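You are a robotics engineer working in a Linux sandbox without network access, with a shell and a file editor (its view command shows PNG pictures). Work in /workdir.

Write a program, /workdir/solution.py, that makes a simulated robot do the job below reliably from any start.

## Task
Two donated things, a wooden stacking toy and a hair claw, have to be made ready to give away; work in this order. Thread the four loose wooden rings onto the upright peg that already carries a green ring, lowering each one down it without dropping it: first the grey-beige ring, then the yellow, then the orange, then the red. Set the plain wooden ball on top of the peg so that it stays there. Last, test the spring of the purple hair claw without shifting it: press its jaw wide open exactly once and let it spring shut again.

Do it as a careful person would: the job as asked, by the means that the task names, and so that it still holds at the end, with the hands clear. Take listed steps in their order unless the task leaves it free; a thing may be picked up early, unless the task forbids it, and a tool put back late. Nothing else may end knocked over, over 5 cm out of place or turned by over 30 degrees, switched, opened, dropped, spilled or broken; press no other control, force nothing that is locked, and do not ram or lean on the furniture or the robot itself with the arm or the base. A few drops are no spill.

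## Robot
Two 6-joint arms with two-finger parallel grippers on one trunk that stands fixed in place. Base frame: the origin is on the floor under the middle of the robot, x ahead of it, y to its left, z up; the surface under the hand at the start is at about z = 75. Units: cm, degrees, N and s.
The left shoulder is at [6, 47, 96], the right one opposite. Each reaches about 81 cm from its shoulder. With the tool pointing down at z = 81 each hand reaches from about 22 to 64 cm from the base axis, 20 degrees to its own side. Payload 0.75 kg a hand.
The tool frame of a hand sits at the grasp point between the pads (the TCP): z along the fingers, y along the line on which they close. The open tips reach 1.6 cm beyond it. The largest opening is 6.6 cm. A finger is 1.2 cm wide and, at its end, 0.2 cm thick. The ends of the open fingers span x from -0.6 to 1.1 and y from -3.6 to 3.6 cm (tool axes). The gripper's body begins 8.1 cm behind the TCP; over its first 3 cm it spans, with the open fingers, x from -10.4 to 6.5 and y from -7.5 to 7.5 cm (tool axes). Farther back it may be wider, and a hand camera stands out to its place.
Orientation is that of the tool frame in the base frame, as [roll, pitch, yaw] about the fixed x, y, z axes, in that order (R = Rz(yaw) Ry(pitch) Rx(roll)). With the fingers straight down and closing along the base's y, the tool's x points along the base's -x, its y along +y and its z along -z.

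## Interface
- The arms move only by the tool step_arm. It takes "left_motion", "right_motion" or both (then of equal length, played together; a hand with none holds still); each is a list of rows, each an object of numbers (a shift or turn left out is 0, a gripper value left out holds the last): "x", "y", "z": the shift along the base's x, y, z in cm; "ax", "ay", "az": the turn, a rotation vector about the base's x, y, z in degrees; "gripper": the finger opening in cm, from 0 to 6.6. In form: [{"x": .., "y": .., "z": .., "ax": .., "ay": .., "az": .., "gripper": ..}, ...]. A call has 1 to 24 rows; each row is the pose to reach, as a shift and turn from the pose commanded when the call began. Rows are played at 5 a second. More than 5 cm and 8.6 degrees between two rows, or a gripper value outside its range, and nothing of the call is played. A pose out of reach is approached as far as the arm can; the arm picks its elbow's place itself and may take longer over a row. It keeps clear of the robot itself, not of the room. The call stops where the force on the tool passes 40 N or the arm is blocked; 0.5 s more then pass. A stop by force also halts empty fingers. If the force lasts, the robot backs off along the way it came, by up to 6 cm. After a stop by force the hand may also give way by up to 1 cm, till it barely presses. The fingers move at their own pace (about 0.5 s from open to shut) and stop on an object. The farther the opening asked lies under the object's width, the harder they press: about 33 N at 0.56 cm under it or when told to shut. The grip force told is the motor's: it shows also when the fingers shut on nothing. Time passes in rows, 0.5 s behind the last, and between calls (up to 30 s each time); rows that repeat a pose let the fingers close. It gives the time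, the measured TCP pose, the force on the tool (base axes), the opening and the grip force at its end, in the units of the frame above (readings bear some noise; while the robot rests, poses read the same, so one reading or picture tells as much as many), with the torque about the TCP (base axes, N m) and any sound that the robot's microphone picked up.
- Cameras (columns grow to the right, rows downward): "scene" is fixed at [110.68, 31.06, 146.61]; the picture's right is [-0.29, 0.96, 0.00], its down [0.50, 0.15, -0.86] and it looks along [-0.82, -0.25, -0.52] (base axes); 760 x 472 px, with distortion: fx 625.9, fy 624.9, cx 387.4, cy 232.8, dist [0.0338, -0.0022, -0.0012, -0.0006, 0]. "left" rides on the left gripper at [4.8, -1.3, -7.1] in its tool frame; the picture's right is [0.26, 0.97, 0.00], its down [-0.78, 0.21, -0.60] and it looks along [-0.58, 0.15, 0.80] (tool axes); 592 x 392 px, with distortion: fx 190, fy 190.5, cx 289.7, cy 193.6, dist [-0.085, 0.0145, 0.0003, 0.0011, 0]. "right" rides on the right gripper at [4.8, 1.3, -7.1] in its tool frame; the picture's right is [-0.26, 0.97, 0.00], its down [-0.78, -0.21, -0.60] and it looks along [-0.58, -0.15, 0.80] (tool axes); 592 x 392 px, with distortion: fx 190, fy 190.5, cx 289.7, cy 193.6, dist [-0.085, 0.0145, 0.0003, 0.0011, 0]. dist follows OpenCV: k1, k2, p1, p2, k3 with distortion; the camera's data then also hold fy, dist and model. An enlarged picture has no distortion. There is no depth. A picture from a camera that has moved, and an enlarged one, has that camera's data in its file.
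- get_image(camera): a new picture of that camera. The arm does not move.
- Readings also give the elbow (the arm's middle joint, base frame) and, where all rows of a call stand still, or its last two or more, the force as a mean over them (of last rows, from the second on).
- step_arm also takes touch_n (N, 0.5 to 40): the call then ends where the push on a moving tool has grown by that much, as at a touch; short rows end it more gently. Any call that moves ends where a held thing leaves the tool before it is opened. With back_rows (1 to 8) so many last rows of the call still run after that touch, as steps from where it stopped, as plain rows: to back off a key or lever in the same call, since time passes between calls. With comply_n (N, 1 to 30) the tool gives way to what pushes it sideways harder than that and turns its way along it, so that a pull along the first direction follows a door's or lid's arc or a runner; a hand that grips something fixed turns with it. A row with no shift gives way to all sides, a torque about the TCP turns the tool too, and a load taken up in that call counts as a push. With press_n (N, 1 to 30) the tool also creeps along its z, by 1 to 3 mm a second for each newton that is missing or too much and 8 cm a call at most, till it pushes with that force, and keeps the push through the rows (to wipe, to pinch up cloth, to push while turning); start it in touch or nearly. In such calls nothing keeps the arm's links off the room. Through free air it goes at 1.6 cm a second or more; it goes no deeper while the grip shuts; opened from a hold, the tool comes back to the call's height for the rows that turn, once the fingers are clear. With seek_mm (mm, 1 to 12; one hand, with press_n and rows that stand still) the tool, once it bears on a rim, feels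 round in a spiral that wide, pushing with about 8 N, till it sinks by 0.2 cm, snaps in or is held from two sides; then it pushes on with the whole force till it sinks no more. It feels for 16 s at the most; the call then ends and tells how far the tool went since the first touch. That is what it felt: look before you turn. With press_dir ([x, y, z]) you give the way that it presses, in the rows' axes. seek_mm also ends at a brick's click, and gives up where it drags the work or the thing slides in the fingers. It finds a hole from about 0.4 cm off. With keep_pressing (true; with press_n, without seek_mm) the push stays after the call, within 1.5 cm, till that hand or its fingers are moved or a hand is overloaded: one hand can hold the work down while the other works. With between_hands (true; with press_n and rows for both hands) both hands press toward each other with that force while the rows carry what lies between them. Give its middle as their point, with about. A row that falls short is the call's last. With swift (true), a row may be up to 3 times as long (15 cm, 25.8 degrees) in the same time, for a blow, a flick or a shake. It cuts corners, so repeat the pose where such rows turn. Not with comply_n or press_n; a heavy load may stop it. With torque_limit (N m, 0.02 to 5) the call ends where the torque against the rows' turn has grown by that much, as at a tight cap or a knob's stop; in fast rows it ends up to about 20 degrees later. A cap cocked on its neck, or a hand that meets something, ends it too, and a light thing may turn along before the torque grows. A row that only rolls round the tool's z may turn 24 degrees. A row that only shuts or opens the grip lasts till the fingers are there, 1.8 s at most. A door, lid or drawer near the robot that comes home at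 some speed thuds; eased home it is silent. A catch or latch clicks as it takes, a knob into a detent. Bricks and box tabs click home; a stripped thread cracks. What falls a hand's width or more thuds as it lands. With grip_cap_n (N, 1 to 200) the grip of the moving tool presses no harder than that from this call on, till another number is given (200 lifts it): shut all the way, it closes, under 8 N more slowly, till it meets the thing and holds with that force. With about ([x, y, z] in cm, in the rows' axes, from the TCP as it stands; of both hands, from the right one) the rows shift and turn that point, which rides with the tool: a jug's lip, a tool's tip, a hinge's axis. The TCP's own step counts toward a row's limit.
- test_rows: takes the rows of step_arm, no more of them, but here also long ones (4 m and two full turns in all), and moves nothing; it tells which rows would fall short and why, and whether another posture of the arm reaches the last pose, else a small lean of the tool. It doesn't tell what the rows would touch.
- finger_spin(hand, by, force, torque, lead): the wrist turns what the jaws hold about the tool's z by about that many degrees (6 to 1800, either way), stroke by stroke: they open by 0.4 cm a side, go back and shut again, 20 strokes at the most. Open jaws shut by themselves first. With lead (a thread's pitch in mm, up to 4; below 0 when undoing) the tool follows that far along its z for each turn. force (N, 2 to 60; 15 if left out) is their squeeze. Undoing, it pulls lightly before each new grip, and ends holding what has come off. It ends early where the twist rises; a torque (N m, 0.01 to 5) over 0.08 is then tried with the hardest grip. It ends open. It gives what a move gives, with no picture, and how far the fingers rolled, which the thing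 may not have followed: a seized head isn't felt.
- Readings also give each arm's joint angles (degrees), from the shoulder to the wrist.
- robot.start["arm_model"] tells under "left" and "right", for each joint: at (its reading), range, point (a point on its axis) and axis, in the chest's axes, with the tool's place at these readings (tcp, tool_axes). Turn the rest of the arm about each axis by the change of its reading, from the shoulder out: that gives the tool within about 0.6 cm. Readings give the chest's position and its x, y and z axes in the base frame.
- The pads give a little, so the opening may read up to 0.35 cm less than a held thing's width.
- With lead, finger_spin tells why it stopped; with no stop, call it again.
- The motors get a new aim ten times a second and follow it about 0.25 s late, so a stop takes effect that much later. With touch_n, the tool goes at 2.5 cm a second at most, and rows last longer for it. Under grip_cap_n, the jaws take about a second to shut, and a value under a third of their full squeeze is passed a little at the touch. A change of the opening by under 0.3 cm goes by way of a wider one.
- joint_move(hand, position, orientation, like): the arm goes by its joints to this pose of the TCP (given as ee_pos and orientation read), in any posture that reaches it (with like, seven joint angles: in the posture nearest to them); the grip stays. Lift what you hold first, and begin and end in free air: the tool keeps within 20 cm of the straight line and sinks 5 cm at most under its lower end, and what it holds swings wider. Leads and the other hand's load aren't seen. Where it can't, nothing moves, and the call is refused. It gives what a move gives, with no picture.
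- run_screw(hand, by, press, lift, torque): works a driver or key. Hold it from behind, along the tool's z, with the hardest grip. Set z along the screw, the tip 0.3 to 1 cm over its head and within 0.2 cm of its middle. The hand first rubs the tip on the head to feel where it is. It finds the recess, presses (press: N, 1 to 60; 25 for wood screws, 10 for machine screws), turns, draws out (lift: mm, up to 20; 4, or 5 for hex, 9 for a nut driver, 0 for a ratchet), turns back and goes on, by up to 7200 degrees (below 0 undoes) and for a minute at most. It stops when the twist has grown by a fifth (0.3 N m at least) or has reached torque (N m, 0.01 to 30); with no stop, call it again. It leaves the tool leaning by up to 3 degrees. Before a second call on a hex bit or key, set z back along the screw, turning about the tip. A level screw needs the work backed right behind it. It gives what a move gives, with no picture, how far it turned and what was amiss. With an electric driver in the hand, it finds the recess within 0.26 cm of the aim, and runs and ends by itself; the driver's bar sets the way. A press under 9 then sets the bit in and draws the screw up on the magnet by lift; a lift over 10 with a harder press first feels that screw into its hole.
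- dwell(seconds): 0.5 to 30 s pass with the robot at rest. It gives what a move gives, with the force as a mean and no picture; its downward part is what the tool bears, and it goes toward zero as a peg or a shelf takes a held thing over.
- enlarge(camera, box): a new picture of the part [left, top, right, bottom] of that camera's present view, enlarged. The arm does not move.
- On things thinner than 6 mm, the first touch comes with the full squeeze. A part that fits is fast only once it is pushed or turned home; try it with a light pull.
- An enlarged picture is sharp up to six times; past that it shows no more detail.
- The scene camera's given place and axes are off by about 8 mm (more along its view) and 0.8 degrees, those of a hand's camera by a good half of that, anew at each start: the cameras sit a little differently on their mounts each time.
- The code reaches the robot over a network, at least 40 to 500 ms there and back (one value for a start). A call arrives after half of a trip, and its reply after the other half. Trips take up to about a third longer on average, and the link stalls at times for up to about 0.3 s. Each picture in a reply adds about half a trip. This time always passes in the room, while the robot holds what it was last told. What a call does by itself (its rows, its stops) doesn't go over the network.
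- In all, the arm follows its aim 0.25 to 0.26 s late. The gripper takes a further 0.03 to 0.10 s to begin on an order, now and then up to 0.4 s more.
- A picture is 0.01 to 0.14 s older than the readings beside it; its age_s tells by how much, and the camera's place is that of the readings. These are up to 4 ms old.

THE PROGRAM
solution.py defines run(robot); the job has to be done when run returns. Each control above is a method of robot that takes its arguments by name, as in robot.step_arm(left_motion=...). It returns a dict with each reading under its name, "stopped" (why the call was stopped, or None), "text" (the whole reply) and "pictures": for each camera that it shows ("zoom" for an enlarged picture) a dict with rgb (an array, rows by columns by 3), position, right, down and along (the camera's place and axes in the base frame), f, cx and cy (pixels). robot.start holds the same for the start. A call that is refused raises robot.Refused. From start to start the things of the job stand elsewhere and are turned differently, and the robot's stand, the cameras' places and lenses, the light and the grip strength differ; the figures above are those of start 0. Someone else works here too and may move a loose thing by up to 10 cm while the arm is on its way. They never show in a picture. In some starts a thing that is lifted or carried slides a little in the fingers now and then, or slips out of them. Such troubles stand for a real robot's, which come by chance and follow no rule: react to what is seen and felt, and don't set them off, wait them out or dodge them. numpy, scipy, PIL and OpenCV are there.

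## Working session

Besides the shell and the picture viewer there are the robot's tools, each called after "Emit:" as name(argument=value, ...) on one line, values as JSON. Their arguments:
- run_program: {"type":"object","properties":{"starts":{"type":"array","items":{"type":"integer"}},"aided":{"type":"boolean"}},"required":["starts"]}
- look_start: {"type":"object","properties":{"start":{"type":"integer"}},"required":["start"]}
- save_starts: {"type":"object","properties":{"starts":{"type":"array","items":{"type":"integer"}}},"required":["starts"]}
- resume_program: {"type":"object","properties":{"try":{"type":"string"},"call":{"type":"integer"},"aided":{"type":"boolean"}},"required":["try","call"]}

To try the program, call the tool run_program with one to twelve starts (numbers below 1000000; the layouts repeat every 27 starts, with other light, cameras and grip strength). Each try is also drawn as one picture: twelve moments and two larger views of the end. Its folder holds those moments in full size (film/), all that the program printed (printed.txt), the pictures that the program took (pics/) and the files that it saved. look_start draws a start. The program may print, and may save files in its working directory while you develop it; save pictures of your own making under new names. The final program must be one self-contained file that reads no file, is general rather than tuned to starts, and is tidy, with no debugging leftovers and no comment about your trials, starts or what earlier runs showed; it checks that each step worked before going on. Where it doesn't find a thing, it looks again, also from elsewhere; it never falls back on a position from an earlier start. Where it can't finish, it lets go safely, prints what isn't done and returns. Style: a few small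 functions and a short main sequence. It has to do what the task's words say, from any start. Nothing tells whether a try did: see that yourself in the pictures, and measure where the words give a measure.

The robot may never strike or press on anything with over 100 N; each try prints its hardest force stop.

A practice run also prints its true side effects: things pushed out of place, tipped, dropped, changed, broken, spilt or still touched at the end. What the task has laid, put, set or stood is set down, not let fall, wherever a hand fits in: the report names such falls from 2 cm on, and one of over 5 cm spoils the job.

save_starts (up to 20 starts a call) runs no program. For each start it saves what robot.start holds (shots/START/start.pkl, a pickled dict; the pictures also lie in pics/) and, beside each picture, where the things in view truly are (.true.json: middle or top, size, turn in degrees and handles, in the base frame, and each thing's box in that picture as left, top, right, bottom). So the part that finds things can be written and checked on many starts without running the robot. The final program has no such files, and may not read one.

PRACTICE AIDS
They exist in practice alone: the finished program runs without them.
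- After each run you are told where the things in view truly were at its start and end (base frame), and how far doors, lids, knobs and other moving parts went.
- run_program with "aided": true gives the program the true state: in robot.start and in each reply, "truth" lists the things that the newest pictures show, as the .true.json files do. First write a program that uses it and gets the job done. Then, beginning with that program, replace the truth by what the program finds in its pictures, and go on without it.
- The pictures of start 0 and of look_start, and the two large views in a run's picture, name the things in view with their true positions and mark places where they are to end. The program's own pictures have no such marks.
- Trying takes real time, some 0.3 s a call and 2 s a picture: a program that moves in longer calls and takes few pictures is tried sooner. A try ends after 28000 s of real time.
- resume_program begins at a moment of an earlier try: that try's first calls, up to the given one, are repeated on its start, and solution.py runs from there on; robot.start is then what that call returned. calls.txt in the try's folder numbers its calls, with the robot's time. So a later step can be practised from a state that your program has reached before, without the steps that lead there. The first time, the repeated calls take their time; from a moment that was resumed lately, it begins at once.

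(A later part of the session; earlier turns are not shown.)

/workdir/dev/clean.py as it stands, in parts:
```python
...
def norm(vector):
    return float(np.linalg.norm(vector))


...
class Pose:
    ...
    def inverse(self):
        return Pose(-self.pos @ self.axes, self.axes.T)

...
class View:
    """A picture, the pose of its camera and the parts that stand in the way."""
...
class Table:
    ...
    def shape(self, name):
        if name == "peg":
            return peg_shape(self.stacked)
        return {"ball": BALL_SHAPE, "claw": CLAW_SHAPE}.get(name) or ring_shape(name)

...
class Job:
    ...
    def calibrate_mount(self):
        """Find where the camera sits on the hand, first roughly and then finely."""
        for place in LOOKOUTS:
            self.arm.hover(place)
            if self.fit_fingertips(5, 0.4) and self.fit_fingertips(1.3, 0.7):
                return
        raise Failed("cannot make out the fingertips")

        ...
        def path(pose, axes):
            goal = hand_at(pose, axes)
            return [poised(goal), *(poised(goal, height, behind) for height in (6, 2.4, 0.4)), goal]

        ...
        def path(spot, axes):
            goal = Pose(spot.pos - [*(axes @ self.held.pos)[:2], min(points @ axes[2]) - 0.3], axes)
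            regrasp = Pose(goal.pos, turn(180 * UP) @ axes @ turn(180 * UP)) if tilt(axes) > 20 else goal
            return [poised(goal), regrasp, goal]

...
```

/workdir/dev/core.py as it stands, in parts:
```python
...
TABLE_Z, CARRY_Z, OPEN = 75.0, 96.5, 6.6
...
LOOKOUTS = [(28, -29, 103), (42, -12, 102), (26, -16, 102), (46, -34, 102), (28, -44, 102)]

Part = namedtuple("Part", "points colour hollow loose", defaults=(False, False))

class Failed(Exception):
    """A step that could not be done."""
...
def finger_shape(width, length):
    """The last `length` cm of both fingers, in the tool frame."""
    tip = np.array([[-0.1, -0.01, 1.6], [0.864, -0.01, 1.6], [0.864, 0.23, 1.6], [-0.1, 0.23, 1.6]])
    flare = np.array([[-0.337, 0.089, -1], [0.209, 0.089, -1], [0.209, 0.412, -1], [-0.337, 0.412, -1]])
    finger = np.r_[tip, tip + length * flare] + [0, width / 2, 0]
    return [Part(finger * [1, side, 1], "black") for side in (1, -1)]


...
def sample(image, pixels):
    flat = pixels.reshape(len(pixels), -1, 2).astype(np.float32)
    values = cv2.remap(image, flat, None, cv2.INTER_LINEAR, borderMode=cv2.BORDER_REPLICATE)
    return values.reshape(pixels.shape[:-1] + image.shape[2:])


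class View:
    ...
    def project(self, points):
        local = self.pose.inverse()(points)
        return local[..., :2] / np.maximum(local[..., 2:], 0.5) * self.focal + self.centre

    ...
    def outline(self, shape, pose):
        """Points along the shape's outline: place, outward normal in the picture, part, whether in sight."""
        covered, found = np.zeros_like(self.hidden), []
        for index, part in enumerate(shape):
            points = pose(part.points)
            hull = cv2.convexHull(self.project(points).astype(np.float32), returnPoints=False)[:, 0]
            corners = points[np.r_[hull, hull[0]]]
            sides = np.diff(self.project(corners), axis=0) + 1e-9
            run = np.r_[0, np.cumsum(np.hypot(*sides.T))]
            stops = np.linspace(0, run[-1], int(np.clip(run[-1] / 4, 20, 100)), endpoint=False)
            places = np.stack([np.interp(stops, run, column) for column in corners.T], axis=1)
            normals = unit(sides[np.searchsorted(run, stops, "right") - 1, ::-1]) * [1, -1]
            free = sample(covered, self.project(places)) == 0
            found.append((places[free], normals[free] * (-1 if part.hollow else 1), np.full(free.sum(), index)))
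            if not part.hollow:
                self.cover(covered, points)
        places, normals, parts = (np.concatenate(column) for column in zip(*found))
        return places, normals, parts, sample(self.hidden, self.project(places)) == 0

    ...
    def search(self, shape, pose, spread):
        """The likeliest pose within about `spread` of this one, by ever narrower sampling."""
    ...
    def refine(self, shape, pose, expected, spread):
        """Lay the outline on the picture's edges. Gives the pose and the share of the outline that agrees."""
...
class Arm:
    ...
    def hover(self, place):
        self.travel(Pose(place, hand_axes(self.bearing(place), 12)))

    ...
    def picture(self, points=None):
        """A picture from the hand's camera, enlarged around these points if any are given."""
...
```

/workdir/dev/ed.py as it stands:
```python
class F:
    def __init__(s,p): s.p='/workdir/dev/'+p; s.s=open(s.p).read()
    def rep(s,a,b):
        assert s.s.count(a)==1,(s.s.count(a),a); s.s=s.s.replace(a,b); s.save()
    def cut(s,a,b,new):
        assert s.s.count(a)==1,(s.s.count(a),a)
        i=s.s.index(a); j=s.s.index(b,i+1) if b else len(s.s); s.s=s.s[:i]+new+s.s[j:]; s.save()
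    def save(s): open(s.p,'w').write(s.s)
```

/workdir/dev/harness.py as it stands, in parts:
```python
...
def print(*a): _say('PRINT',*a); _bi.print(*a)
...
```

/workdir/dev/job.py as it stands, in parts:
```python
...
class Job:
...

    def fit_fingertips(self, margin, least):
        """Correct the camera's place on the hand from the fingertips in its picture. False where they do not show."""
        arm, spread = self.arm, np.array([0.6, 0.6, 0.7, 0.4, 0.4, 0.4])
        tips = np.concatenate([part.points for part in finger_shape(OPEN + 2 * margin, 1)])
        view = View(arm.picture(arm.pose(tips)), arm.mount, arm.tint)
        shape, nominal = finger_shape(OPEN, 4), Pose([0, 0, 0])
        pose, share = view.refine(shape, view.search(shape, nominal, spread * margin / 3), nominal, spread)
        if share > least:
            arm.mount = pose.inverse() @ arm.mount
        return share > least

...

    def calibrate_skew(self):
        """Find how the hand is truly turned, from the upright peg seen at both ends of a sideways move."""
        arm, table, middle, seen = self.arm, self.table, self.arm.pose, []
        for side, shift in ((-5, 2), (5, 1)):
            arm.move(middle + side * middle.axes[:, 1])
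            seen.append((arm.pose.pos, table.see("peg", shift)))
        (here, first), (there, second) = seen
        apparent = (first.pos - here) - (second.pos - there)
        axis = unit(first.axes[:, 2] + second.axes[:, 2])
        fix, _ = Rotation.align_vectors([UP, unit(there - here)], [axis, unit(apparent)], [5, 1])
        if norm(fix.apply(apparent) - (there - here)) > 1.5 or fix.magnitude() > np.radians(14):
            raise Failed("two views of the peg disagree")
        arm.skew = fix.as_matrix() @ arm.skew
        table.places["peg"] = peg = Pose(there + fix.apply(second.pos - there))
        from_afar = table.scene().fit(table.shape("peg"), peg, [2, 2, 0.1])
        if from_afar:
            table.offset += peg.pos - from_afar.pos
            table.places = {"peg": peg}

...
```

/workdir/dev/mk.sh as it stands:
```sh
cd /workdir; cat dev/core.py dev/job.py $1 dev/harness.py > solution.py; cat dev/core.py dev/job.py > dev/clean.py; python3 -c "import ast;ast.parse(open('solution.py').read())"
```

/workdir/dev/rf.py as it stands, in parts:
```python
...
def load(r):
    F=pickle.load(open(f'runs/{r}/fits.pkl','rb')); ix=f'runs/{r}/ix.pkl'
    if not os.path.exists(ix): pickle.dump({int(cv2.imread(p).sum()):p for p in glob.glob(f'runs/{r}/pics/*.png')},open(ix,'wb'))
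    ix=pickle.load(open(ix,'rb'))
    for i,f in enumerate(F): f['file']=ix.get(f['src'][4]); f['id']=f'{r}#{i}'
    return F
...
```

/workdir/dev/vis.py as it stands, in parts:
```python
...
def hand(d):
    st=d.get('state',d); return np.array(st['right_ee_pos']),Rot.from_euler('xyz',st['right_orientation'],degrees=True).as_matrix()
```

```bash
cd /workdir; cat > dev/t_mount.py <<'E'
import pickle,json,sys,cv2,numpy as np,glob
sys.path.insert(0,'dev')
import clean as C
from multiprocessing import Pool
cv2.setNumThreads(1)
np.set_printoptions(precision=2,suppress=True,linewidth=200)
class R:
    def enlarge(s,camera,box):
        p=s.pic; K=np.array([[p['f'],0,p['cx']],[0,p['fy'],p['cy']],[0,0,1]]); h,w=p['rgb'].shape[:2]
        z=min(w/(box[2]-box[0]),h/(box[3]-box[1])); c=np.array([box[0]+box[2],box[1]+box[3]])/2
        f=p['f']*z; cx,cy=(np.array([p['cx'],p['cy']])-c)*z+[w/2,h/2]
        m=cv2.initUndistortRectifyMap(K,np.array(p['dist'],float),None,np.array([[f,0,cx],[0,f,cy],[0,0,1]]),(w,h),cv2.CV_32FC1)
        s.last=cv2.remap(p['rgb'],*m,cv2.INTER_CUBIC); s.ims.append(s.last)
        return {'pictures':{'zoom':dict(rgb=s.last,f=f,cx=cx,cy=cy)}}
SH=[]; o=C.View.refine
def rf(s,*a): r=o(s,*a); SH.append(round(r[1],2)); return r
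C.View.refine=rf
def job(f):
    r=R(); r.start=pickle.load(open('shots/1019/start.pkl','rb')); r.ims=[]
    r.pic=json.load(open(f[:-3]+'json')); r.pic['rgb']=cv2.imread(f)[...,::-1].copy()
    r.start['pictures']['right'].update({k:r.pic[k] for k in('f','cx','cy','rgb')})
    def cal(m=None):
        j=C.Job(r); SH.clear()
        if m: j.arm.mount=C.Pose(m.pos,j.arm.mount.axes)
        j.arm.hover=lambda p:None
        try: j.calibrate_mount(); ok=True
        except C.Failed: ok=False
        return ok,j.arm.mount,list(SH)
    ok,m0,sh=cal(); line=f'{f[5:18]} {f[-13:]} {ok} {sh} {m0.pos}'; rg=np.random.default_rng(len(f)+int(r.pic['rgb'].sum()))
    if '1019' in f: cv2.imwrite('view/b.png',np.hstack(r.ims[:2])[...,::-1])
    for d in ([0,0,2.6],[0,0,-2.6],rg.normal(0,[.9,.9,1.2]),rg.normal(0,[.9,.9,1.2])):
        ok,m,sh=cal(m0+m0.axes@d); e=C.norm(m.inverse()([.4,0,1.6])-m0.inverse()([.4,0,1.6]))
        if not ok or e>.04 or len(sh)>2: line+=f'\n      {np.array(d)} {ok} {sh} {e:.2f}'
    return line
fs=sorted(glob.glob('runs/04[02]*/pics/*_right.png'))
for l in Pool(2).map(job,fs): print(l)
E
time python3 dev/t_mount.py
```

```text
040_start1000 000_right.png True [0.63, 0.85] [ 4.36  1.1  -6.28]
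      [0.  0.  2.6] True [0.52, 0.72] 0.45
      [ 0.   0.  -2.6] True [0.78, 0.65, 0.52, 0.68, 0.52, 0.74] 0.43
      [-0.29  0.29 -1.7 ] True [0.66, 0.61, 0.52, 0.71] 0.51
040_start1000 016_right.png True [0.63, 0.68, 0.63, 0.94] [ 4.35  1.11 -6.28]
      [-0.63  0.95 -1.25] True [0.69, 0.65, 0.62, 0.94] 0.00
040_start1001 000_right.png True [0.52, 0.92] [ 5.3   1.48 -7.92]
040_start1001 016_right.png True [0.61, 0.9] [ 5.33  1.44 -7.9 ]
040_start1002 000_right.png True [0.52, 0.85] [ 5.59  0.81 -7.72]
      [ 0.   0.  -2.6] True [0.66, 0.76] 0.47
      [ 0.11 -0.17  1.06] True [0.58, 0.75] 0.31
040_start1002 014_right.png True [0.41, 0.85] [ 5.59  0.84 -7.7 ]
      [0.  0.  2.6] True [0.61, 0.57, 0.61, 0.65, 0.45, 0.86] 0.01
      [ 0.   0.  -2.6] True [0.63, 0.7, 0.6, 0.84] 0.01
      [-0.95  0.18  0.7 ] True [0.6, 0.64, 0.62, 0.67, 0.6, 0.7] 0.37
040_start1003 000_right.png False [0.64, 0.68, 0.57, 0.69, 0.58, 0.69, 0.58, 0.66, 0.59, 0.65] [ 4.68  0.69 -5.94]
      [0.  0.  2.6] False [0.63, 0.47, 0.57, 0.67, 0.59, 0.67, 0.58, 0.43, 0.58, 0.66] 0.00
      [ 0.   0.  -2.6] True [0.76, 0.88] 0.09
      [ 0.46 -0.19  0.82] False [0.58, 0.47, 0.59, 0.42, 0.59, 0.69, 0.58, 0.67, 0.58, 0.43] 0.00
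      [-0.87 -1.25  1.25] False [0.57, 0.65, 0.59, 0.43, 0.59, 0.46, 0.58, 0.67, 0.58, 0.66] 0.01
040_start1003 016_right.png True [0.73, 0.65, 0.67, 0.72] [ 4.85  1.   -6.53]
      [0.  0.  2.6] True [0.68, 0.77] 0.50
      [ 0.   0.  -2.6] True [0.92, 0.68, 0.67, 0.77] 0.50
      [-1.41  0.24  0.74] True [0.67, 0.76] 0.50
040_start1004 000_right.png True [0.66, 0.94] [ 4.49  0.79 -6.98]
      [ 0.   0.  -2.6] True [0.74, 0.7] 0.65
      [-1.48  0.18  0.05] True [0.68, 0.69, 0.65, 0.94] 0.00
      [ 0.93 -2.92 -0.73] True [0.68, 0.7, 0.65, 0.94] 0.00
040_start1004 015_right.png True [0.66, 0.95] [ 4.49  0.81 -6.97]
      [0.  0.  2.6] True [0.66, 0.69, 0.66, 0.61, 0.68, 0.95] 0.00
      [-1.57 -0.94 -0.55] True [0.69, 0.72] 0.44
      [-0.14  0.36 -1.46] True [0.66, 0.62, 0.67, 0.62, 0.68, 0.68, 0.69, 0.95] 0.00
040_start1005 000_right.png False [0.54, 0.62, 0.57, 0.66, 0.52, 0.63, 0.56, 0.65, 0.54, 0.66] [ 5.09  1.55 -7.09]
      [0.  0.  2.6] True [0.58, 0.66, 0.55, 0.64, 0.5, 0.66, 0.51, 0.8] 0.18
      [ 0.   0.  -2.6] False [0.6, 0.67, 0.58, 0.66, 0.53, 0.62, 0.52, 0.65, 0.54, 0.63] 0.03
      [ 0.22 -1.27  0.06] False [0.54, 0.67, 0.52, 0.66, 0.55, 0.67, 0.59, 0.68, 0.57, 0.66] 0.18
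      [-1.8  -1.56 -0.12] False [0.58, 0.67, 0.51, 0.65, 0.53, 0.64, 0.53, 0.64, 0.57, 0.65] 0.18
040_start1005 016_right.png True [0.49, 0.92] [ 5.17  1.5  -7.24]
      [ 0.   0.  -2.6] True [0.69, 0.74] 0.62
040_start1006 000_right.png True [0.64, 0.86] [ 4.73  1.86 -7.16]
      [ 0.   0.  -2.6] True [0.55, 0.75] 0.63
      [ 0.96  0.45 -0.75] True [0.52, 0.74] 0.54
      [ 0.64  0.45 -1.14] True [0.54, 0.75] 0.91
040_start1006 014_right.png True [0.61, 0.65, 0.61, 0.73] [ 4.96  1.71 -7.84]
      [0.  0.  2.6] True [0.63, 0.76] 0.14
      [ 0.   0.  -2.6] True [0.72, 0.74] 0.14
      [ 0.81 -0.1   0.11] True [0.61, 0.65, 0.61, 0.96] 0.70
      [ 0.66 -0.1  -0.65] True [0.62, 0.96] 0.70
040_start1007 000_right.png True [0.56, 0.84] [ 4.57  1.13 -7.53]
040_start1007 015_right.png True [0.62, 0.79] [ 4.64  1.06 -7.79]
      [ 0.   0.  -2.6] True [0.7, 0.96] 0.28
      [0.12 0.59 0.89] True [0.48, 0.96] 0.27
      [ 0.81  0.66 -1.3 ] True [0.69, 0.96] 0.28
040_start1008 000_right.png True [0.61, 0.89] [ 4.84  1.1  -6.89]
040_start1008 015_right.png True [0.65, 0.95] [ 4.85  1.09 -6.88]
      [-0.19 -0.21  1.87] True [0.52, 0.79] 0.28
040_start1009 000_right.png True [0.67, 0.94] [ 4.44  0.89 -6.24]
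      [0.  0.  2.6] True [0.52, 0.71] 0.52
      [ 0.05 -0.85 -0.23] True [0.65, 0.67, 0.65, 0.95] 0.00
040_start1009 014_right.png True [0.59, 0.51, 0.58, 0.49, 0.59, 0.83] [ 4.45  0.81 -6.16]
      [0.  0.  2.6] True [0.6, 0.59, 0.59, 0.85] 0.01
      [ 0.   0.  -2.6] True [0.67, 0.47, 0.57, 0.83] 0.00
      [ 0.5  -0.57 -2.5 ] True [0.65, 0.54, 0.57, 0.83] 0.00
      [-0.9  -0.14  2.31] True [0.48, 0.55, 0.58, 0.84] 0.01
040_start1010 000_right.png True [0.39, 0.49, 0.82] [ 5.38  1.57 -7.94]
040_start1010 015_right.png True [0.51, 0.66, 0.62, 0.67, 0.64, 0.93] [ 5.38  1.58 -7.91]
      [ 0.   0.  -2.6] True [0.66, 0.66, 0.64, 0.93] 0.00
      [ 0.65  0.53 -0.36] True [0.64, 0.64, 0.65, 0.95] 0.01
040_start1010 195_right.png True [0.54, 0.91] [ 5.38  1.59 -7.92]
      [ 0.   0.  -2.6] True [0.63, 0.65, 0.61, 0.93] 0.01
040_start1011 000_right.png True [0.64, 0.93] [ 4.13  1.08 -6.52]
040_start1011 015_right.png True [0.65, 0.64, 0.65, 0.91] [ 4.14  1.09 -6.51]
      [0.  0.  2.6] True [0.64, 0.51, 0.64, 0.92] 0.00
      [ 0.35  1.68 -0.97] True [0.71, 0.7, 0.66, 0.91] 0.00
042_start1012 000_right.png False [0.51, 0.61, 0.51, 0.62, 0.56, 0.59, 0.55, 0.63, 0.5, 0.61] [ 4.85  1.32 -6.7 ]
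      [0.  0.  2.6] True [0.51, 0.76] 0.33
      [ 0.   0.  -2.6] False [0.62, 0.64, 0.56, 0.62, 0.52, 0.63, 0.52, 0.63, 0.52, 0.59] 0.04
      [ 0.52 -0.6   1.05] True [0.52, 0.73] 0.33
      [-0.11  0.57  0.1 ] True [0.39, 0.53, 0.82] 0.31
042_start1012 015_right.png True [0.5, 0.92] [ 4.97  1.22 -6.99]
      [0.  0.  2.6] True [0.52, 0.7] 0.39
      [ 0.   0.  -2.6] True [0.76, 0.69, 0.67, 0.69, 0.66, 0.9] 0.00
      [ 0.49 -0.12 -0.89] False [0.66, 0.69, 0.66, 0.69, 0.66, 0.57, 0.49, 0.69, 0.51, 0.66] 0.47
      [-0.11  0.99 -0.08] True [0.68, 0.72] 0.46
042_start1013 000_right.png False [0.6, 0.67, 0.6, 0.69, 0.6, 0.66, 0.61, 0.68, 0.61, 0.69] [ 4.96  1.6  -7.78]
      [ 0.   0.  -2.6] True [0.63, 0.7, 0.59, 0.67, 0.6, 0.7] 0.39
      [-1.21 -0.08 -0.78] False [0.62, 0.69, 0.61, 0.68, 0.6, 0.68, 0.6, 0.69, 0.6, 0.69] 0.00
      [ 0.61 -1.26 -0.38] True [0.61, 0.65, 0.59, 0.86] 0.01
042_start1013 016_right.png True [0.6, 0.93] [ 4.95  1.64 -7.75]
      [ 0.   0.  -2.6] True [0.61, 0.69, 0.6, 0.94] 0.00
      [ 0.    0.09 -0.49] True [0.6, 0.71] 0.58
      [-0.26 -0.44 -0.27] True [0.59, 0.71] 0.68
042_start1014 000_right.png True [0.66, 0.93] [ 4.4   1.12 -6.68]
042_start1014 015_right.png True [0.62, 0.9] [ 4.39  1.15 -6.66]
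      [0.  0.  2.6] True [0.67, 0.69, 0.63, 0.71] 0.48
      [ 0.   0.  -2.6] True [0.72, 0.53, 0.62, 0.72] 0.51
      [-0.04  0.39  0.57] True [0.62, 0.71] 0.48
      [ 1.39 -0.21 -0.29] True [0.63, 0.53, 0.63, 0.71] 0.50
042_start1015 000_right.png True [0.65, 0.93] [ 4.77  1.62 -7.22]
042_start1015 015_right.png True [0.66, 0.76] [ 4.97  1.49 -7.79]
      [ 0.32  0.4  -0.54] True [0.69, 0.97] 0.62
      [0.18 0.26 1.36] True [0.49, 0.64, 0.66, 0.77] 0.02
042_start1016 000_right.png True [0.7, 0.92] [ 4.6   1.06 -5.96]
      [-1.8  -0.49 -1.13] True [0.68, 0.74] 0.31
042_start1016 015_right.png True [0.69, 0.7] [ 4.75  0.9  -6.34]
      [0.  0.  2.6] True [0.6, 0.85] 0.43
      [ 0.   0.  -2.6] True [0.85, 0.68, 0.65, 0.9] 0.43
      [-0.37 -0.4  -1.79] True [0.7, 0.69, 0.65, 0.69, 0.61, 0.69, 0.6, 0.69, 0.61, 0.7] 0.03
      [ 0.27 -0.57  0.99] True [0.66, 0.92] 0.43
042_start1017 000_right.png True [0.65, 0.94] [ 4.09  1.1  -6.45]
042_start1017 015_right.png True [0.66, 0.67, 0.65, 0.65, 0.66, 0.78] [ 4.18  1.01 -6.78]
      [0.  0.  2.6] True [0.53, 0.95] 0.35
      [ 0.   0.  -2.6] True [0.87, 0.8] 0.12
      [0.15 0.99 1.97] False [0.67, 0.66, 0.66, 0.64, 0.66, 0.56, 0.65, 0.55, 0.66, 0.67] 0.35
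      [ 1.88  0.26 -0.59] True [0.73, 0.65, 0.66, 0.68, 0.65, 0.71] 0.27
042_start1018 000_right.png False [0.61, 0.69, 0.61, 0.64, 0.61, 0.64, 0.61, 0.5, 0.61, 0.65] [ 4.3   1.07 -6.88]
      [ 0.   0.  -2.6] False [0.68, 0.67, 0.61, 0.63, 0.6, 0.65, 0.61, 0.64, 0.61, 0.65] 0.00
042_start1018 016_right.png False [0.64, 0.64, 0.65, 0.66, 0.65, 0.67, 0.65, 0.65, 0.65, 0.65] [ 4.3   1.07 -6.87]
      [0.  0.  2.6] True [0.52, 0.62, 0.65, 0.66, 0.65, 0.72] 0.44
      [ 0.   0.  -2.6] False [0.72, 0.65, 0.65, 0.68, 0.65, 0.65, 0.65, 0.65, 0.64, 0.7] 0.00
      [ 0.47  0.44 -1.39] False [0.66, 0.66, 0.65, 0.69, 0.66, 0.65, 0.65, 0.69, 0.65, 0.66] 0.00
      [ 0.37 -1.27 -0.94] False [0.65, 0.65, 0.65, 0.68, 0.65, 0.65, 0.65, 0.67, 0.65, 0.69] 0.01
042_start1019 000_right.png True [0.78, 0.69, 0.63, 0.69, 0.63, 0.7] [ 4.62  0.92 -6.05]
      [0.  0.  2.6] True [0.65, 0.68, 0.62, 0.69, 0.63, 0.7] 0.00
      [0.43 0.14 1.33] True [0.66, 0.91] 0.83
      [-1.01 -1.91  2.12] True [0.64, 0.69, 0.62, 0.7] 0.00
042_start1019 025_right.png False [0.75, 0.67, 0.62, 0.66, 0.62, 0.65, 0.61, 0.65, 0.62, 0.68] [ 4.36  1.11 -5.28]
      [0.84 0.24 1.07] True [0.6, 0.65, 0.62, 0.67, 0.62, 0.65, 0.62, 0.51, 0.62, 0.89] 0.00
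042_start1020 000_right.png True [0.52, 0.86] [ 5.11  0.91 -7.06]
042_start1020 014_right.png True [0.54, 0.98] [ 5.11  0.97 -7.05]
      [ 0.42 -0.92 -2.32] True [0.7, 0.71] 0.93
042_start1020 295_right.png True [0.59, 0.87] [ 5.15  0.89 -7.11]
      [0.  0.  2.6] True [0.64, 0.78] 0.24
042_start1021 000_right.png True [0.67, 0.76] [ 4.74  1.02 -7.07]
      [0.  0.  2.6] True [0.52, 0.88] 0.42
      [ 0.   0.  -2.6] True [0.85, 0.72] 0.19
      [-0.53  0.53 -2.01] True [0.77, 0.7, 0.67, 0.66, 0.66, 0.96] 0.42
      [-1.95 -0.45  0.7 ] True [0.68, 0.97] 0.41
042_start1021 015_right.png True [0.66, 0.74] [ 4.79  0.98 -7.25]
      [0.  0.  2.6] True [0.51, 0.92] 0.61
      [ 0.39 -0.2   0.37] True [0.65, 0.93] 0.62
      [-1.58  0.13 -1.18] True [0.68, 0.79] 0.11
042_start1022 000_right.png True [0.67, 0.8] [ 4.75  1.07 -7.3 ]
      [0.  0.  2.6] True [0.52, 0.95] 0.76
      [-0.94 -0.18 -0.27] True [0.7, 0.59, 0.68, 0.8] 0.00
042_start1022 016_right.png True [0.65, 0.69, 0.65, 0.7] [ 4.82  1.   -7.54]
      [ 0.   0.  -2.6] True [0.9, 0.78] 0.46
      [-0.62 -0.12  1.08] True [0.67, 0.75] 0.46
      [ 1.19 -0.93  0.58] True [0.66, 0.62, 0.65, 0.56, 0.66, 0.78] 0.46
042_start1023 000_right.png True [0.65, 0.59, 0.64, 0.89] [ 4.44  0.93 -6.89]
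      [0.  0.  2.6] True [0.53, 0.65, 0.58, 0.86] 0.01
      [0.44 2.41 0.33] True [0.69, 0.72] 0.61
      [-0.27 -1.87 -0.47] True [0.65, 0.71] 0.64
042_start1023 014_right.png False [0.64, 0.66, 0.66, 0.68, 0.66, 0.67, 0.66, 0.61, 0.66, 0.67] [ 4.44  0.94 -6.87]
      [0.  0.  2.6] True [0.51, 0.71] 0.87
      [ 0.   0.  -2.6] False [0.75, 0.63, 0.66, 0.66, 0.65, 0.64, 0.66, 0.63, 0.66, 0.59] 0.00
      [-0.47  0.96 -0.37] False [0.67, 0.67, 0.66, 0.63, 0.65, 0.67, 0.66, 0.68, 0.65, 0.67] 0.00
      [-0.73  0.28 -0.48] False [0.66, 0.67, 0.66, 0.67, 0.66, 0.67, 0.66, 0.67, 0.66, 0.67] 0.00
real	2m39.054s
user	4m41.644s
sys	0m26.580s
```

View /workdir/view/b.png

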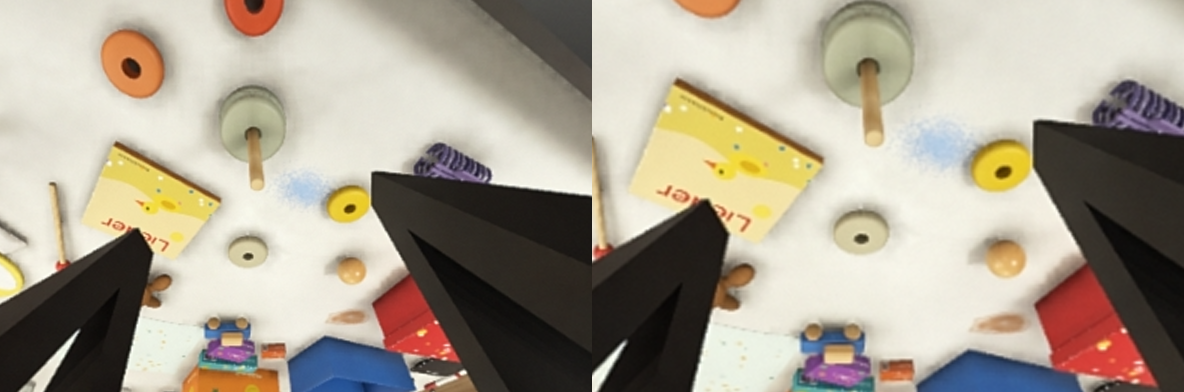

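```bash
cd /workdir/dev; python3 - <<'E'
s=open('job.py').read(); a=s.index("    def fit_fingertips"); b=s.index("    def calibrate_skew")
s=s[:a]+'''    def fit_fingertips(self, roughly):
        """Correct the camera's place on the hand from the fingertips in its picture. Tells how well they agree."""
        arm, spread, half = self.arm, np.array([0.6, 0.6, 0.7, 0.4, 0.4, 0.4]), 10 if roughly else 4.6
        tips = arm.pose([(x, y, 1.6) for x in (-1.5, 1.5) for y in (-half, half)])
        view = View(arm.picture(tips), arm.mount, arm.tint)
        shape, nominal = finger_shape(OPEN, 4), Pose([0, 0, 0])
        pose, share = view.refine(shape, view.search(shape, nominal, spread) if roughly else nominal, nominal, spread)
        arm.mount = pose.inverse() @ arm.mount
        return share

    def calibrate_mount(self):
        """Find where the camera sits on the hand. If the fingertips do not show well, try another background."""
        for place in LOOKOUTS:
            self.arm.hover(place)
            self.fit_fingertips(roughly=True)
            if self.fit_fingertips(roughly=False) > 0.85:
                return
        raise Failed("cannot make out the fingertips")

'''+s[b:]
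open('job.py','w').write(s)
E
cd ..; sh dev/mk.sh; time python3 dev/t_mount.py | cut -c1-130
```

```text
040_start1000 000_right.png True [0.63, 0.86] [ 4.35  1.09 -6.29]
      [0.  0.  2.6] False [0.61, 0.78, 0.62, 0.76, 0.55, 0.76, 0.65, 0.75, 0.61, 0.77] 0.89
040_start1000 016_right.png True [0.63, 0.98] [ 4.35  1.11 -6.28]
      [0.  0.  2.6] True [0.56, 0.77, 0.66, 0.98] 0.00
040_start1001 000_right.png False [0.56, 0.79, 0.61, 0.84, 0.59, 0.79, 0.59, 0.81, 0.58, 0.8] [ 5.12  0.96 -7.24]
      [0.  0.  2.6] False [0.63, 0.81, 0.6, 0.84, 0.59, 0.81, 0.58, 0.78, 0.58, 0.78] 0.00
      [ 0.   0.  -2.6] True [0.64, 0.96] 0.78
      [ 0.87 -0.67 -0.89] False [0.48, 0.8, 0.61, 0.84, 0.49, 0.76, 0.49, 0.77, 0.59, 0.76] 0.00
      [ 0.98 -1.22  1.85] False [0.49, 0.8, 0.6, 0.84, 0.59, 0.78, 0.57, 0.81, 0.58, 0.78] 0.00
040_start1001 016_right.png True [0.62, 0.84, 0.59, 0.84, 0.6, 0.82, 0.59, 0.82, 0.57, 0.99] [ 5.33  1.4  -7.91]
040_start1002 000_right.png True [0.47, 0.88] [ 5.58  0.86 -7.71]
      [0.  0.  2.6] True [0.54, 0.84, 0.43, 0.52, 0.48, 0.67, 0.52, 0.88] 0.02
      [ 0.11 -0.17  1.06] True [0.44, 0.58, 0.63, 0.87] 0.02
040_start1002 014_right.png True [0.43, 0.86] [ 5.58  0.84 -7.71]
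      [ 0.   0.  -2.6] False [0.61, 0.81, 0.47, 0.83, 0.43, 0.85, 0.49, 0.85, 0.6, 0.77] 0.94
      [-0.95  0.18  0.7 ] False [0.61, 0.85, 0.41, 0.84, 0.54, 0.74, 0.47, 0.82, 0.56, 0.81] 0.02
      [ 1.01  0.19 -0.17] False [0.56, 0.84, 0.46, 0.83, 0.58, 0.84, 0.57, 0.84, 0.41, 0.83] 0.01
040_start1003 000_right.png True [0.64, 0.94] [ 4.69  0.75 -5.85]
040_start1003 016_right.png True [0.73, 0.98] [ 4.69  0.69 -5.92]
040_start1004 000_right.png True [0.67, 0.94] [ 4.46  0.8  -7.  ]
      [0.  0.  2.6] True [0.6, 0.8, 0.59, 0.84, 0.6, 0.86] 1.01
      [ 0.93 -2.92 -0.73] False [0.5, 0.56, 0.5, 0.79, 0.49, 0.81, 0.61, 0.84, 0.6, 0.84] 1.01
040_start1004 015_right.png True [0.67, 0.95] [ 4.44  0.83 -7.  ]
040_start1005 000_right.png False [0.55, 0.64, 0.52, 0.7, 0.51, 0.63, 0.56, 0.67, 0.56, 0.67] [ 4.98  0.95 -6.6 ]
      [0.  0.  2.6] False [0.52, 0.69, 0.49, 0.7, 0.5, 0.71, 0.51, 0.69, 0.53, 0.69] 0.20
      [ 0.   0.  -2.6] False [0.57, 0.75, 0.53, 0.66, 0.51, 0.63, 0.53, 0.69, 0.49, 0.66] 0.02
      [ 0.22 -1.27  0.06] False [0.56, 0.63, 0.51, 0.63, 0.56, 0.67, 0.49, 0.68, 0.56, 0.66] 0.00
      [-1.8  -1.56 -0.12] False [0.26, 0.42, 0.51, 0.71, 0.49, 0.69, 0.5, 0.68, 0.49, 0.68] 0.21
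040_start1005 016_right.png False [0.47, 0.8, 0.6, 0.82, 0.62, 0.81, 0.63, 0.81, 0.49, 0.78] [ 5.02  0.92 -6.57]
      [0.  0.  2.6] False [0.28, 0.53, 0.54, 0.76, 0.61, 0.79, 0.63, 0.78, 0.59, 0.81] 0.02
      [ 0.   0.  -2.6] True [0.65, 0.94] 0.76
      [-0.84  1.26  0.41] True [0.53, 0.95] 0.76
      [ 2.07 -0.84 -0.54] True [0.64, 0.97] 0.76
040_start1006 000_right.png True [0.65, 0.88] [ 4.71  1.88 -7.17]
      [0.  0.  2.6] False [0.51, 0.61, 0.52, 0.59, 0.52, 0.61, 0.52, 0.59, 0.52, 0.61] 1.29
      [ 0.   0.  -2.6] True [0.56, 0.77, 0.53, 0.89] 0.01
040_start1006 014_right.png True [0.62, 0.97] [ 4.73  1.86 -7.16]
      [ 0.81 -0.1   0.11] True [0.51, 0.86] 0.70
040_start1007 000_right.png True [0.51, 0.85] [ 4.56  1.18 -7.53]
      [ 0.   0.  -2.6] True [0.61, 0.85, 0.34, 0.72, 0.47, 0.85] 0.02
      [ 2.22 -0.48  0.42] True [0.52, 0.85, 0.51, 0.85] 0.00
      [-0.72 -0.02  1.24] True [0.52, 0.85, 0.51, 0.85] 0.00
040_start1007 015_right.png True [0.47, 1.0] [ 4.55  1.16 -7.53]
040_start1008 000_right.png True [0.51, 0.93] [ 4.82  1.16 -6.89]
      [-0.56  0.12  0.01] True [0.56, 0.71, 0.62, 0.88] 0.01
040_start1008 015_right.png True [0.53, 0.97] [ 4.85  1.09 -6.88]
      [-0.19 -0.21  1.87] True [0.49, 0.84, 0.54, 0.77, 0.54, 0.79, 0.61, 0.8, 0.47, 0.96] 0.02
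040_start1009 000_right.png True [0.66, 0.95] [ 4.41  0.87 -6.25]
      [0.  0.  2.6] True [0.54, 0.79, 0.51, 0.79, 0.53, 0.78, 0.49, 0.94] 0.01
      [ 0.7  -1.22  2.82] True [0.53, 0.68, 0.66, 0.94] 0.00
040_start1009 014_right.png True [0.58, 0.84, 0.6, 0.87] [ 4.44  0.86 -6.17]
      [0.  0.  2.6] True [0.48, 0.73, 0.34, 0.92] 0.01
      [ 0.5  -0.57 -2.5 ] True [0.63, 0.84, 0.59, 0.86] 0.01
040_start1010 000_right.png False [0.52, 0.68, 0.43, 0.48, 0.47, 0.72, 0.51, 0.75, 0.51, 0.75] [ 5.23  1.09 -7.33]
      [0.  0.  2.6] True [0.59, 0.92] 0.71
      [ 0.   0.  -2.6] True [0.59, 0.93] 0.72
      [-0.2   1.72 -0.92] True [0.58, 0.91] 0.71
      [ 0.62 -0.09  1.34] False [0.53, 0.7, 0.49, 0.72, 0.48, 0.73, 0.51, 0.74, 0.49, 0.72] 0.02
040_start1010 015_right.png True [0.47, 0.81, 0.51, 0.99] [ 5.4   1.58 -7.89]
      [0.  0.  2.6] False [0.61, 0.78, 0.6, 0.8, 0.6, 0.81, 0.59, 0.81, 0.47, 0.8] 0.73
040_start1010 195_right.png True [0.51, 0.96] [ 5.38  1.63 -7.92]
040_start1011 000_right.png True [0.66, 0.95] [ 4.11  1.11 -6.53]
      [ 0.53 -1.    2.53] True [0.59, 0.81, 0.67, 0.95] 0.00
040_start1011 015_right.png True [0.65, 0.91] [ 4.13  1.11 -6.52]
042_start1012 000_right.png False [0.52, 0.79, 0.53, 0.68, 0.52, 0.7, 0.53, 0.69, 0.52, 0.68] [ 4.74  0.75 -6.27]
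      [0.  0.  2.6] False [0.53, 0.77, 0.47, 0.78, 0.52, 0.76, 0.51, 0.77, 0.48, 0.73] 0.85
      [ 0.   0.  -2.6] False [0.49, 0.75, 0.5, 0.79, 0.52, 0.78, 0.52, 0.75, 0.49, 0.76] 0.86
      [ 0.52 -0.6   1.05] False [0.52, 0.74, 0.57, 0.79, 0.47, 0.77, 0.51, 0.76, 0.42, 0.57] 0.46
      [-0.11  0.57  0.1 ] False [0.55, 0.65, 0.53, 0.67, 0.5, 0.67, 0.5, 0.67, 0.51, 0.66] 0.01
042_start1012 015_right.png True [0.36, 0.99] [ 4.97  1.19 -6.98]
      [0.  0.  2.6] True [0.55, 0.76, 0.36, 0.96] 0.01
042_start1013 000_right.png True [0.54, 0.88] [ 4.96  1.64 -7.77]
      [0.  0.  2.6] True [0.49, 0.71, 0.6, 0.84, 0.6, 0.86] 0.01
042_start1013 016_right.png True [0.59, 0.96] [ 4.97  1.6  -7.76]
      [0.  0.  2.6] True [0.48, 0.93] 0.05
042_start1014 000_right.png True [0.64, 0.98] [ 4.39  1.11 -6.69]
      [ 0.33 -0.18  1.39] True [0.51, 0.82, 0.66, 0.98] 0.01
042_start1014 015_right.png True [0.62, 0.91] [ 4.39  1.14 -6.67]
042_start1015 000_right.png False [0.58, 0.78, 0.58, 0.76, 0.59, 0.76, 0.59, 0.75, 0.59, 0.75] [ 4.62  1.12 -6.59]
      [0.  0.  2.6] True [0.59, 0.76, 0.64, 0.94] 0.74
      [ 0.   0.  -2.6] True [0.66, 0.94] 0.74
      [0.44 1.57 0.65] True [0.65, 0.94] 0.73
      [ 0.95 -0.73  0.62] False [0.58, 0.78, 0.58, 0.76, 0.59, 0.78, 0.59, 0.76, 0.6, 0.81] 0.01
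042_start1015 015_right.png True [0.67, 1.0] [ 4.77  1.61 -7.2 ]
042_start1016 000_right.png True [0.7, 0.92] [ 4.61  1.04 -5.98]
042_start1016 015_right.png True [0.66, 0.86] [ 4.61  1.04 -5.93]
      [-0.37 -0.4  -1.79] True [0.54, 0.67, 0.63, 0.86] 0.00
042_start1017 000_right.png True [0.65, 0.94] [ 4.07  1.12 -6.46]
      [0.  0.  2.6] True [0.63, 0.79, 0.68, 0.94] 0.00
      [1.37 0.34 1.81] True [0.53, 0.76, 0.65, 0.94] 0.00
042_start1017 015_right.png True [0.65, 0.98] [ 4.07  1.11 -6.46]
      [0.  0.  2.6] True [0.46, 0.71, 0.66, 0.98] 0.00
042_start1018 000_right.png True [0.59, 0.86] [ 4.3   1.08 -6.87]
      [0.  0.  2.6] False [0.32, 0.73, 0.57, 0.71, 0.59, 0.73, 0.56, 0.74, 0.59, 0.74] 0.83
      [-0.36  0.19  1.98] False [0.61, 0.75, 0.58, 0.7, 0.59, 0.73, 0.57, 0.73, 0.58, 0.73] 0.83
042_start1018 016_right.png True [0.65, 0.95] [ 4.3   1.07 -6.87]
042_start1019 000_right.png True [0.76, 0.92] [ 4.38  1.14 -5.26]
      [ 0.   0.  -2.6] True [0.56, 0.73, 0.63, 0.92] 0.01
042_start1019 025_right.png True [0.54, 1.0] [ 4.37  1.13 -5.27]
042_start1020 000_right.png False [0.58, 0.76, 0.49, 0.78, 0.48, 0.71, 0.47, 0.66, 0.49, 0.79] [ 4.85  0.5  -6.23]
      [0.  0.  2.6] False [0.61, 0.78, 0.46, 0.81, 0.62, 0.84, 0.62, 0.83, 0.62, 0.81] 0.80
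      [ 0.   0.  -2.6] True [0.63, 0.9] 0.92
      [0.43 2.06 0.41] True [0.67, 0.9] 0.93
      [0.88 0.25 1.27] False [0.51, 0.79, 0.49, 0.79, 0.49, 0.71, 0.45, 0.67, 0.6, 0.83] 0.79
042_start1020 014_right.png False [0.57, 0.82, 0.6, 0.84, 0.59, 0.84, 0.59, 0.82, 0.59, 0.82] [ 4.86  0.37 -6.24]
      [0.  0.  2.6] True [0.52, 0.85, 0.49, 0.83, 0.47, 0.67, 0.49, 0.84, 0.48, 1.0] 0.91
      [ 0.   0.  -2.6] True [0.62, 1.0] 0.91
      [ 0.42 -0.92 -2.32] True [0.62, 1.0] 0.91
      [0.96 0.43 0.35] False [0.6, 0.82, 0.59, 0.84, 0.42, 0.8, 0.47, 0.79, 0.57, 0.83] 0.00
042_start1020 295_right.png True [0.59, 0.84, 0.59, 0.79, 0.51, 0.96] [ 5.16  0.82 -7.11]
      [0.  0.  2.6] True [0.58, 0.86] 1.35
      [ 0.13 -0.88  0.81] True [0.5, 0.82, 0.6, 0.81, 0.6, 0.77, 0.5, 0.78, 0.51, 0.96] 0.00
042_start1021 000_right.png True [0.67, 0.94] [ 4.61  1.13 -6.67]
      [0.  0.  2.6] True [0.5, 0.81, 0.53, 0.95] 0.05
      [ 0.   0.  -2.6] True [0.72, 0.96] 0.05
      [-0.53  0.53 -2.01] True [0.72, 0.94] 0.05
      [-1.95 -0.45  0.7 ] True [0.68, 0.92] 0.05
042_start1021 015_right.png True [0.65, 0.95] [ 4.6   1.14 -6.68]
042_start1022 000_right.png False [0.53, 0.79, 0.59, 0.83, 0.6, 0.83, 0.53, 0.83, 0.6, 0.83] [ 4.32  0.71 -5.85]
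      [0.  0.  2.6] False [0.54, 0.71, 0.51, 0.81, 0.6, 0.82, 0.59, 0.85, 0.59, 0.83] 0.00
      [ 0.   0.  -2.6] True [0.68, 0.98] 0.84
      [-0.94 -0.18 -0.27] True [0.63, 0.8, 0.52, 0.99] 0.85
      [-0.17 -1.17  0.12] True [0.53, 0.99] 0.84
042_start1022 016_right.png True [0.66, 0.98] [ 4.52  1.26 -6.56]
      [0.  0.  2.6] True [0.51, 0.84, 0.66, 0.98] 0.00
042_start1023 000_right.png True [0.66, 0.91] [ 4.45  0.92 -6.9 ]
      [0.  0.  2.6] True [0.47, 0.78, 0.5, 0.89] 0.01
042_start1023 014_right.png True [0.52, 0.98] [ 4.44  0.93 -6.88]
      [0.  0.  2.6] True [0.51, 0.82, 0.51, 0.84, 0.51, 0.83, 0.49, 0.82, 0.39, 0.99] 0.01
real	1m37.265s
user	2m44.763s
sys	0m15.145s
```

```bash
cd /workdir/dev; python3 - <<'E'
from ed import F
s=open('job.py').read(); a=s.index("    def fit_fingertips"); b=s.index("    def calibrate_skew")
s=s[:a]+'''    def calibrate_mount(self):
        """Find where the camera sits on the hand from the fingertips, seen against one background after another."""
        arm, spread = self.arm, np.array([0.7, 0.7, 0.9, 0.4, 0.4, 0.4])
        shape, nominal = finger_shape(OPEN, 2), Pose([0, 0, 0])
        for place in LOOKOUTS:
            arm.hover(place)
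            view = View(arm.picture(arm.pose([(0, -8, 1), (0, 8, 1)])), arm.mount, arm.tint)
            pose, share = view.refine(shape, view.search(shape, nominal, spread), nominal, spread)
            arm.mount = pose.inverse() @ arm.mount
            if share > 0.85:
                return
        raise Failed("cannot make out the fingertips")

'''+s[b:]
open('job.py','w').write(s)
F('core.py').rep('''Part = namedtuple("Part", "points colour hollow loose", defaults=(False, False))''',
'''# A convex part of a shape. It may be a hole, have play, or go on beyond the height `cut` without an edge.
Part = namedtuple("Part", "points colour hollow loose cut", defaults=(False, False, -np.inf))''')
F('core.py').rep('''[Part(finger * [1, side, 1], "black") for''','''[Part(finger * [1, side, 1], "black", cut=1.65 - length) for''')
F('core.py').rep('''free = sample(covered, self.project(places)) == 0''','''free = (sample(covered, self.project(places)) == 0) & (pose.inverse()(places)[:, 2] > part.cut)''')
E
cd ..; sh dev/mk.sh; sed -i 's/np.hstack(r.ims\[:2\])/r.ims[0]/' dev/t_mount.py; time python3 dev/t_mount.py | cut -c1-130
```

```text
040_start1000 000_right.png True [0.9] [ 4.36  1.09 -6.28]
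040_start1000 016_right.png True [0.97] [ 4.35  1.09 -6.28]
040_start1001 000_right.png True [0.99] [ 5.3   1.5  -7.91]
040_start1001 016_right.png True [0.99] [ 5.3  1.5 -7.9]
040_start1002 000_right.png True [0.86] [ 5.62  0.83 -7.71]
040_start1002 014_right.png False [0.84, 0.84, 0.83, 0.83, 0.84] [ 5.6   0.85 -7.71]
      [0.  0.  2.6] False [0.83, 0.82, 0.83, 0.84, 0.83] 0.00
      [ 0.   0.  -2.6] False [0.82, 0.84, 0.84, 0.84, 0.83] 0.00
      [-0.95  0.18  0.7 ] False [0.81, 0.84, 0.84, 0.83, 0.83] 0.00
      [ 1.01  0.19 -0.17] False [0.82, 0.83, 0.83, 0.83, 0.83] 0.00
040_start1003 000_right.png True [0.89] [ 4.7   0.74 -5.83]
040_start1003 016_right.png True [0.98] [ 4.71  0.69 -5.91]
040_start1004 000_right.png True [0.98] [ 4.44  0.83 -6.99]
040_start1004 015_right.png True [0.99] [ 4.44  0.84 -6.99]
040_start1005 000_right.png False [0.74, 0.76, 0.76, 0.75, 0.76] [ 5.17  1.52 -7.29]
      [0.  0.  2.6] False [0.72, 0.75, 0.74, 0.76, 0.76] 0.00
      [ 0.   0.  -2.6] False [0.75, 0.75, 0.76, 0.76, 0.75] 0.00
      [ 0.22 -1.27  0.06] False [0.8, 0.74, 0.74, 0.8, 0.72] 0.01
      [-1.8  -1.56 -0.12] False [0.75, 0.76, 0.75, 0.75, 0.76] 0.00
040_start1005 016_right.png True [0.98] [ 5.14  1.57 -7.25]
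040_start1006 000_right.png True [0.86] [ 4.69  1.91 -7.16]
040_start1006 014_right.png True [0.97] [ 4.71  1.9  -7.16]
040_start1007 000_right.png True [0.82, 0.84, 0.84, 0.85] [ 4.59  1.17 -7.52]
      [0.  0.  2.6] True [0.84, 0.84, 0.85] 0.00
      [-0.72 -0.02  1.24] True [0.81, 0.84, 0.84, 0.85] 0.00
040_start1007 015_right.png True [0.99] [ 4.54  1.17 -7.53]
040_start1008 000_right.png True [0.88] [ 4.82  1.15 -6.89]
040_start1008 015_right.png True [0.97] [ 4.82  1.14 -6.88]
040_start1009 000_right.png True [0.95] [ 4.42  0.85 -6.26]
040_start1009 014_right.png False [0.81, 0.83, 0.83, 0.82, 0.81] [ 4.45  0.8  -6.18]
      [0.  0.  2.6] False [0.79, 0.82, 0.82, 0.83, 0.82] 0.00
      [ 0.   0.  -2.6] False [0.81, 0.83, 0.83, 0.82, 0.82] 0.00
      [ 0.5  -0.57 -2.5 ] False [0.81, 0.84, 0.82, 0.82, 0.81] 0.00
      [-0.9  -0.14  2.31] False [0.8, 0.83, 0.84, 0.83, 0.83] 0.00
040_start1010 000_right.png True [0.9] [ 5.38  1.65 -7.92]
040_start1010 015_right.png True [0.96] [ 5.38  1.65 -7.91]
040_start1010 195_right.png True [0.97] [ 5.39  1.66 -7.91]
040_start1011 000_right.png True [1.0] [ 4.1   1.09 -6.53]
040_start1011 015_right.png True [0.92] [ 4.1   1.07 -6.52]
042_start1012 000_right.png False [0.76, 0.74, 0.76, 0.76, 0.74] [ 5.    1.16 -6.99]
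      [0.  0.  2.6] False [0.78, 0.77, 0.74, 0.76, 0.74] 0.00
      [ 0.   0.  -2.6] False [0.74, 0.74, 0.74, 0.74, 0.74] 0.00
      [ 0.52 -0.6   1.05] False [0.72, 0.77, 0.74, 0.74, 0.76] 0.00
      [-0.11  0.57  0.1 ] False [0.76, 0.74, 0.74, 0.73, 0.73] 0.00
042_start1012 015_right.png True [0.99] [ 5.    1.16 -6.99]
042_start1013 000_right.png True [0.86] [ 4.95  1.62 -7.82]
042_start1013 016_right.png True [0.99] [ 4.96  1.59 -7.78]
042_start1014 000_right.png True [0.98] [ 4.38  1.11 -6.69]
042_start1014 015_right.png True [0.91] [ 4.38  1.12 -6.67]
042_start1015 000_right.png True [0.95] [ 4.74  1.69 -7.2 ]
042_start1015 015_right.png True [0.98] [ 4.75  1.69 -7.19]
042_start1016 000_right.png True [0.95] [ 4.65  1.02 -5.96]
042_start1016 015_right.png True [0.89] [ 4.64  1.03 -5.94]
042_start1017 000_right.png True [0.93] [ 4.09  1.13 -6.44]
042_start1017 015_right.png True [1.0] [ 4.09  1.12 -6.44]
042_start1018 000_right.png True [0.93] [ 4.27  1.07 -6.89]
042_start1018 016_right.png True [0.93] [ 4.27  1.06 -6.89]
042_start1019 000_right.png True [0.93] [ 4.38  1.15 -5.25]
042_start1019 025_right.png True [0.9] [ 4.41  1.14 -5.23]
042_start1020 000_right.png True [0.88] [ 5.12  0.96 -7.03]
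042_start1020 014_right.png True [0.99] [ 5.13  0.96 -7.04]
042_start1020 295_right.png True [1.0] [ 5.15  0.96 -7.09]
042_start1021 000_right.png True [0.97] [ 4.58  1.12 -6.73]
042_start1021 015_right.png True [0.96] [ 4.58  1.13 -6.71]
042_start1022 000_right.png True [0.99] [ 4.5   1.29 -6.57]
042_start1022 016_right.png True [1.0] [ 4.5   1.28 -6.56]
042_start1023 000_right.png True [0.91] [ 4.41  0.91 -6.92]
042_start1023 014_right.png True [0.98] [ 4.42  0.91 -6.89]
real	0m36.903s
user	1m4.094s
sys	0m2.509s
```

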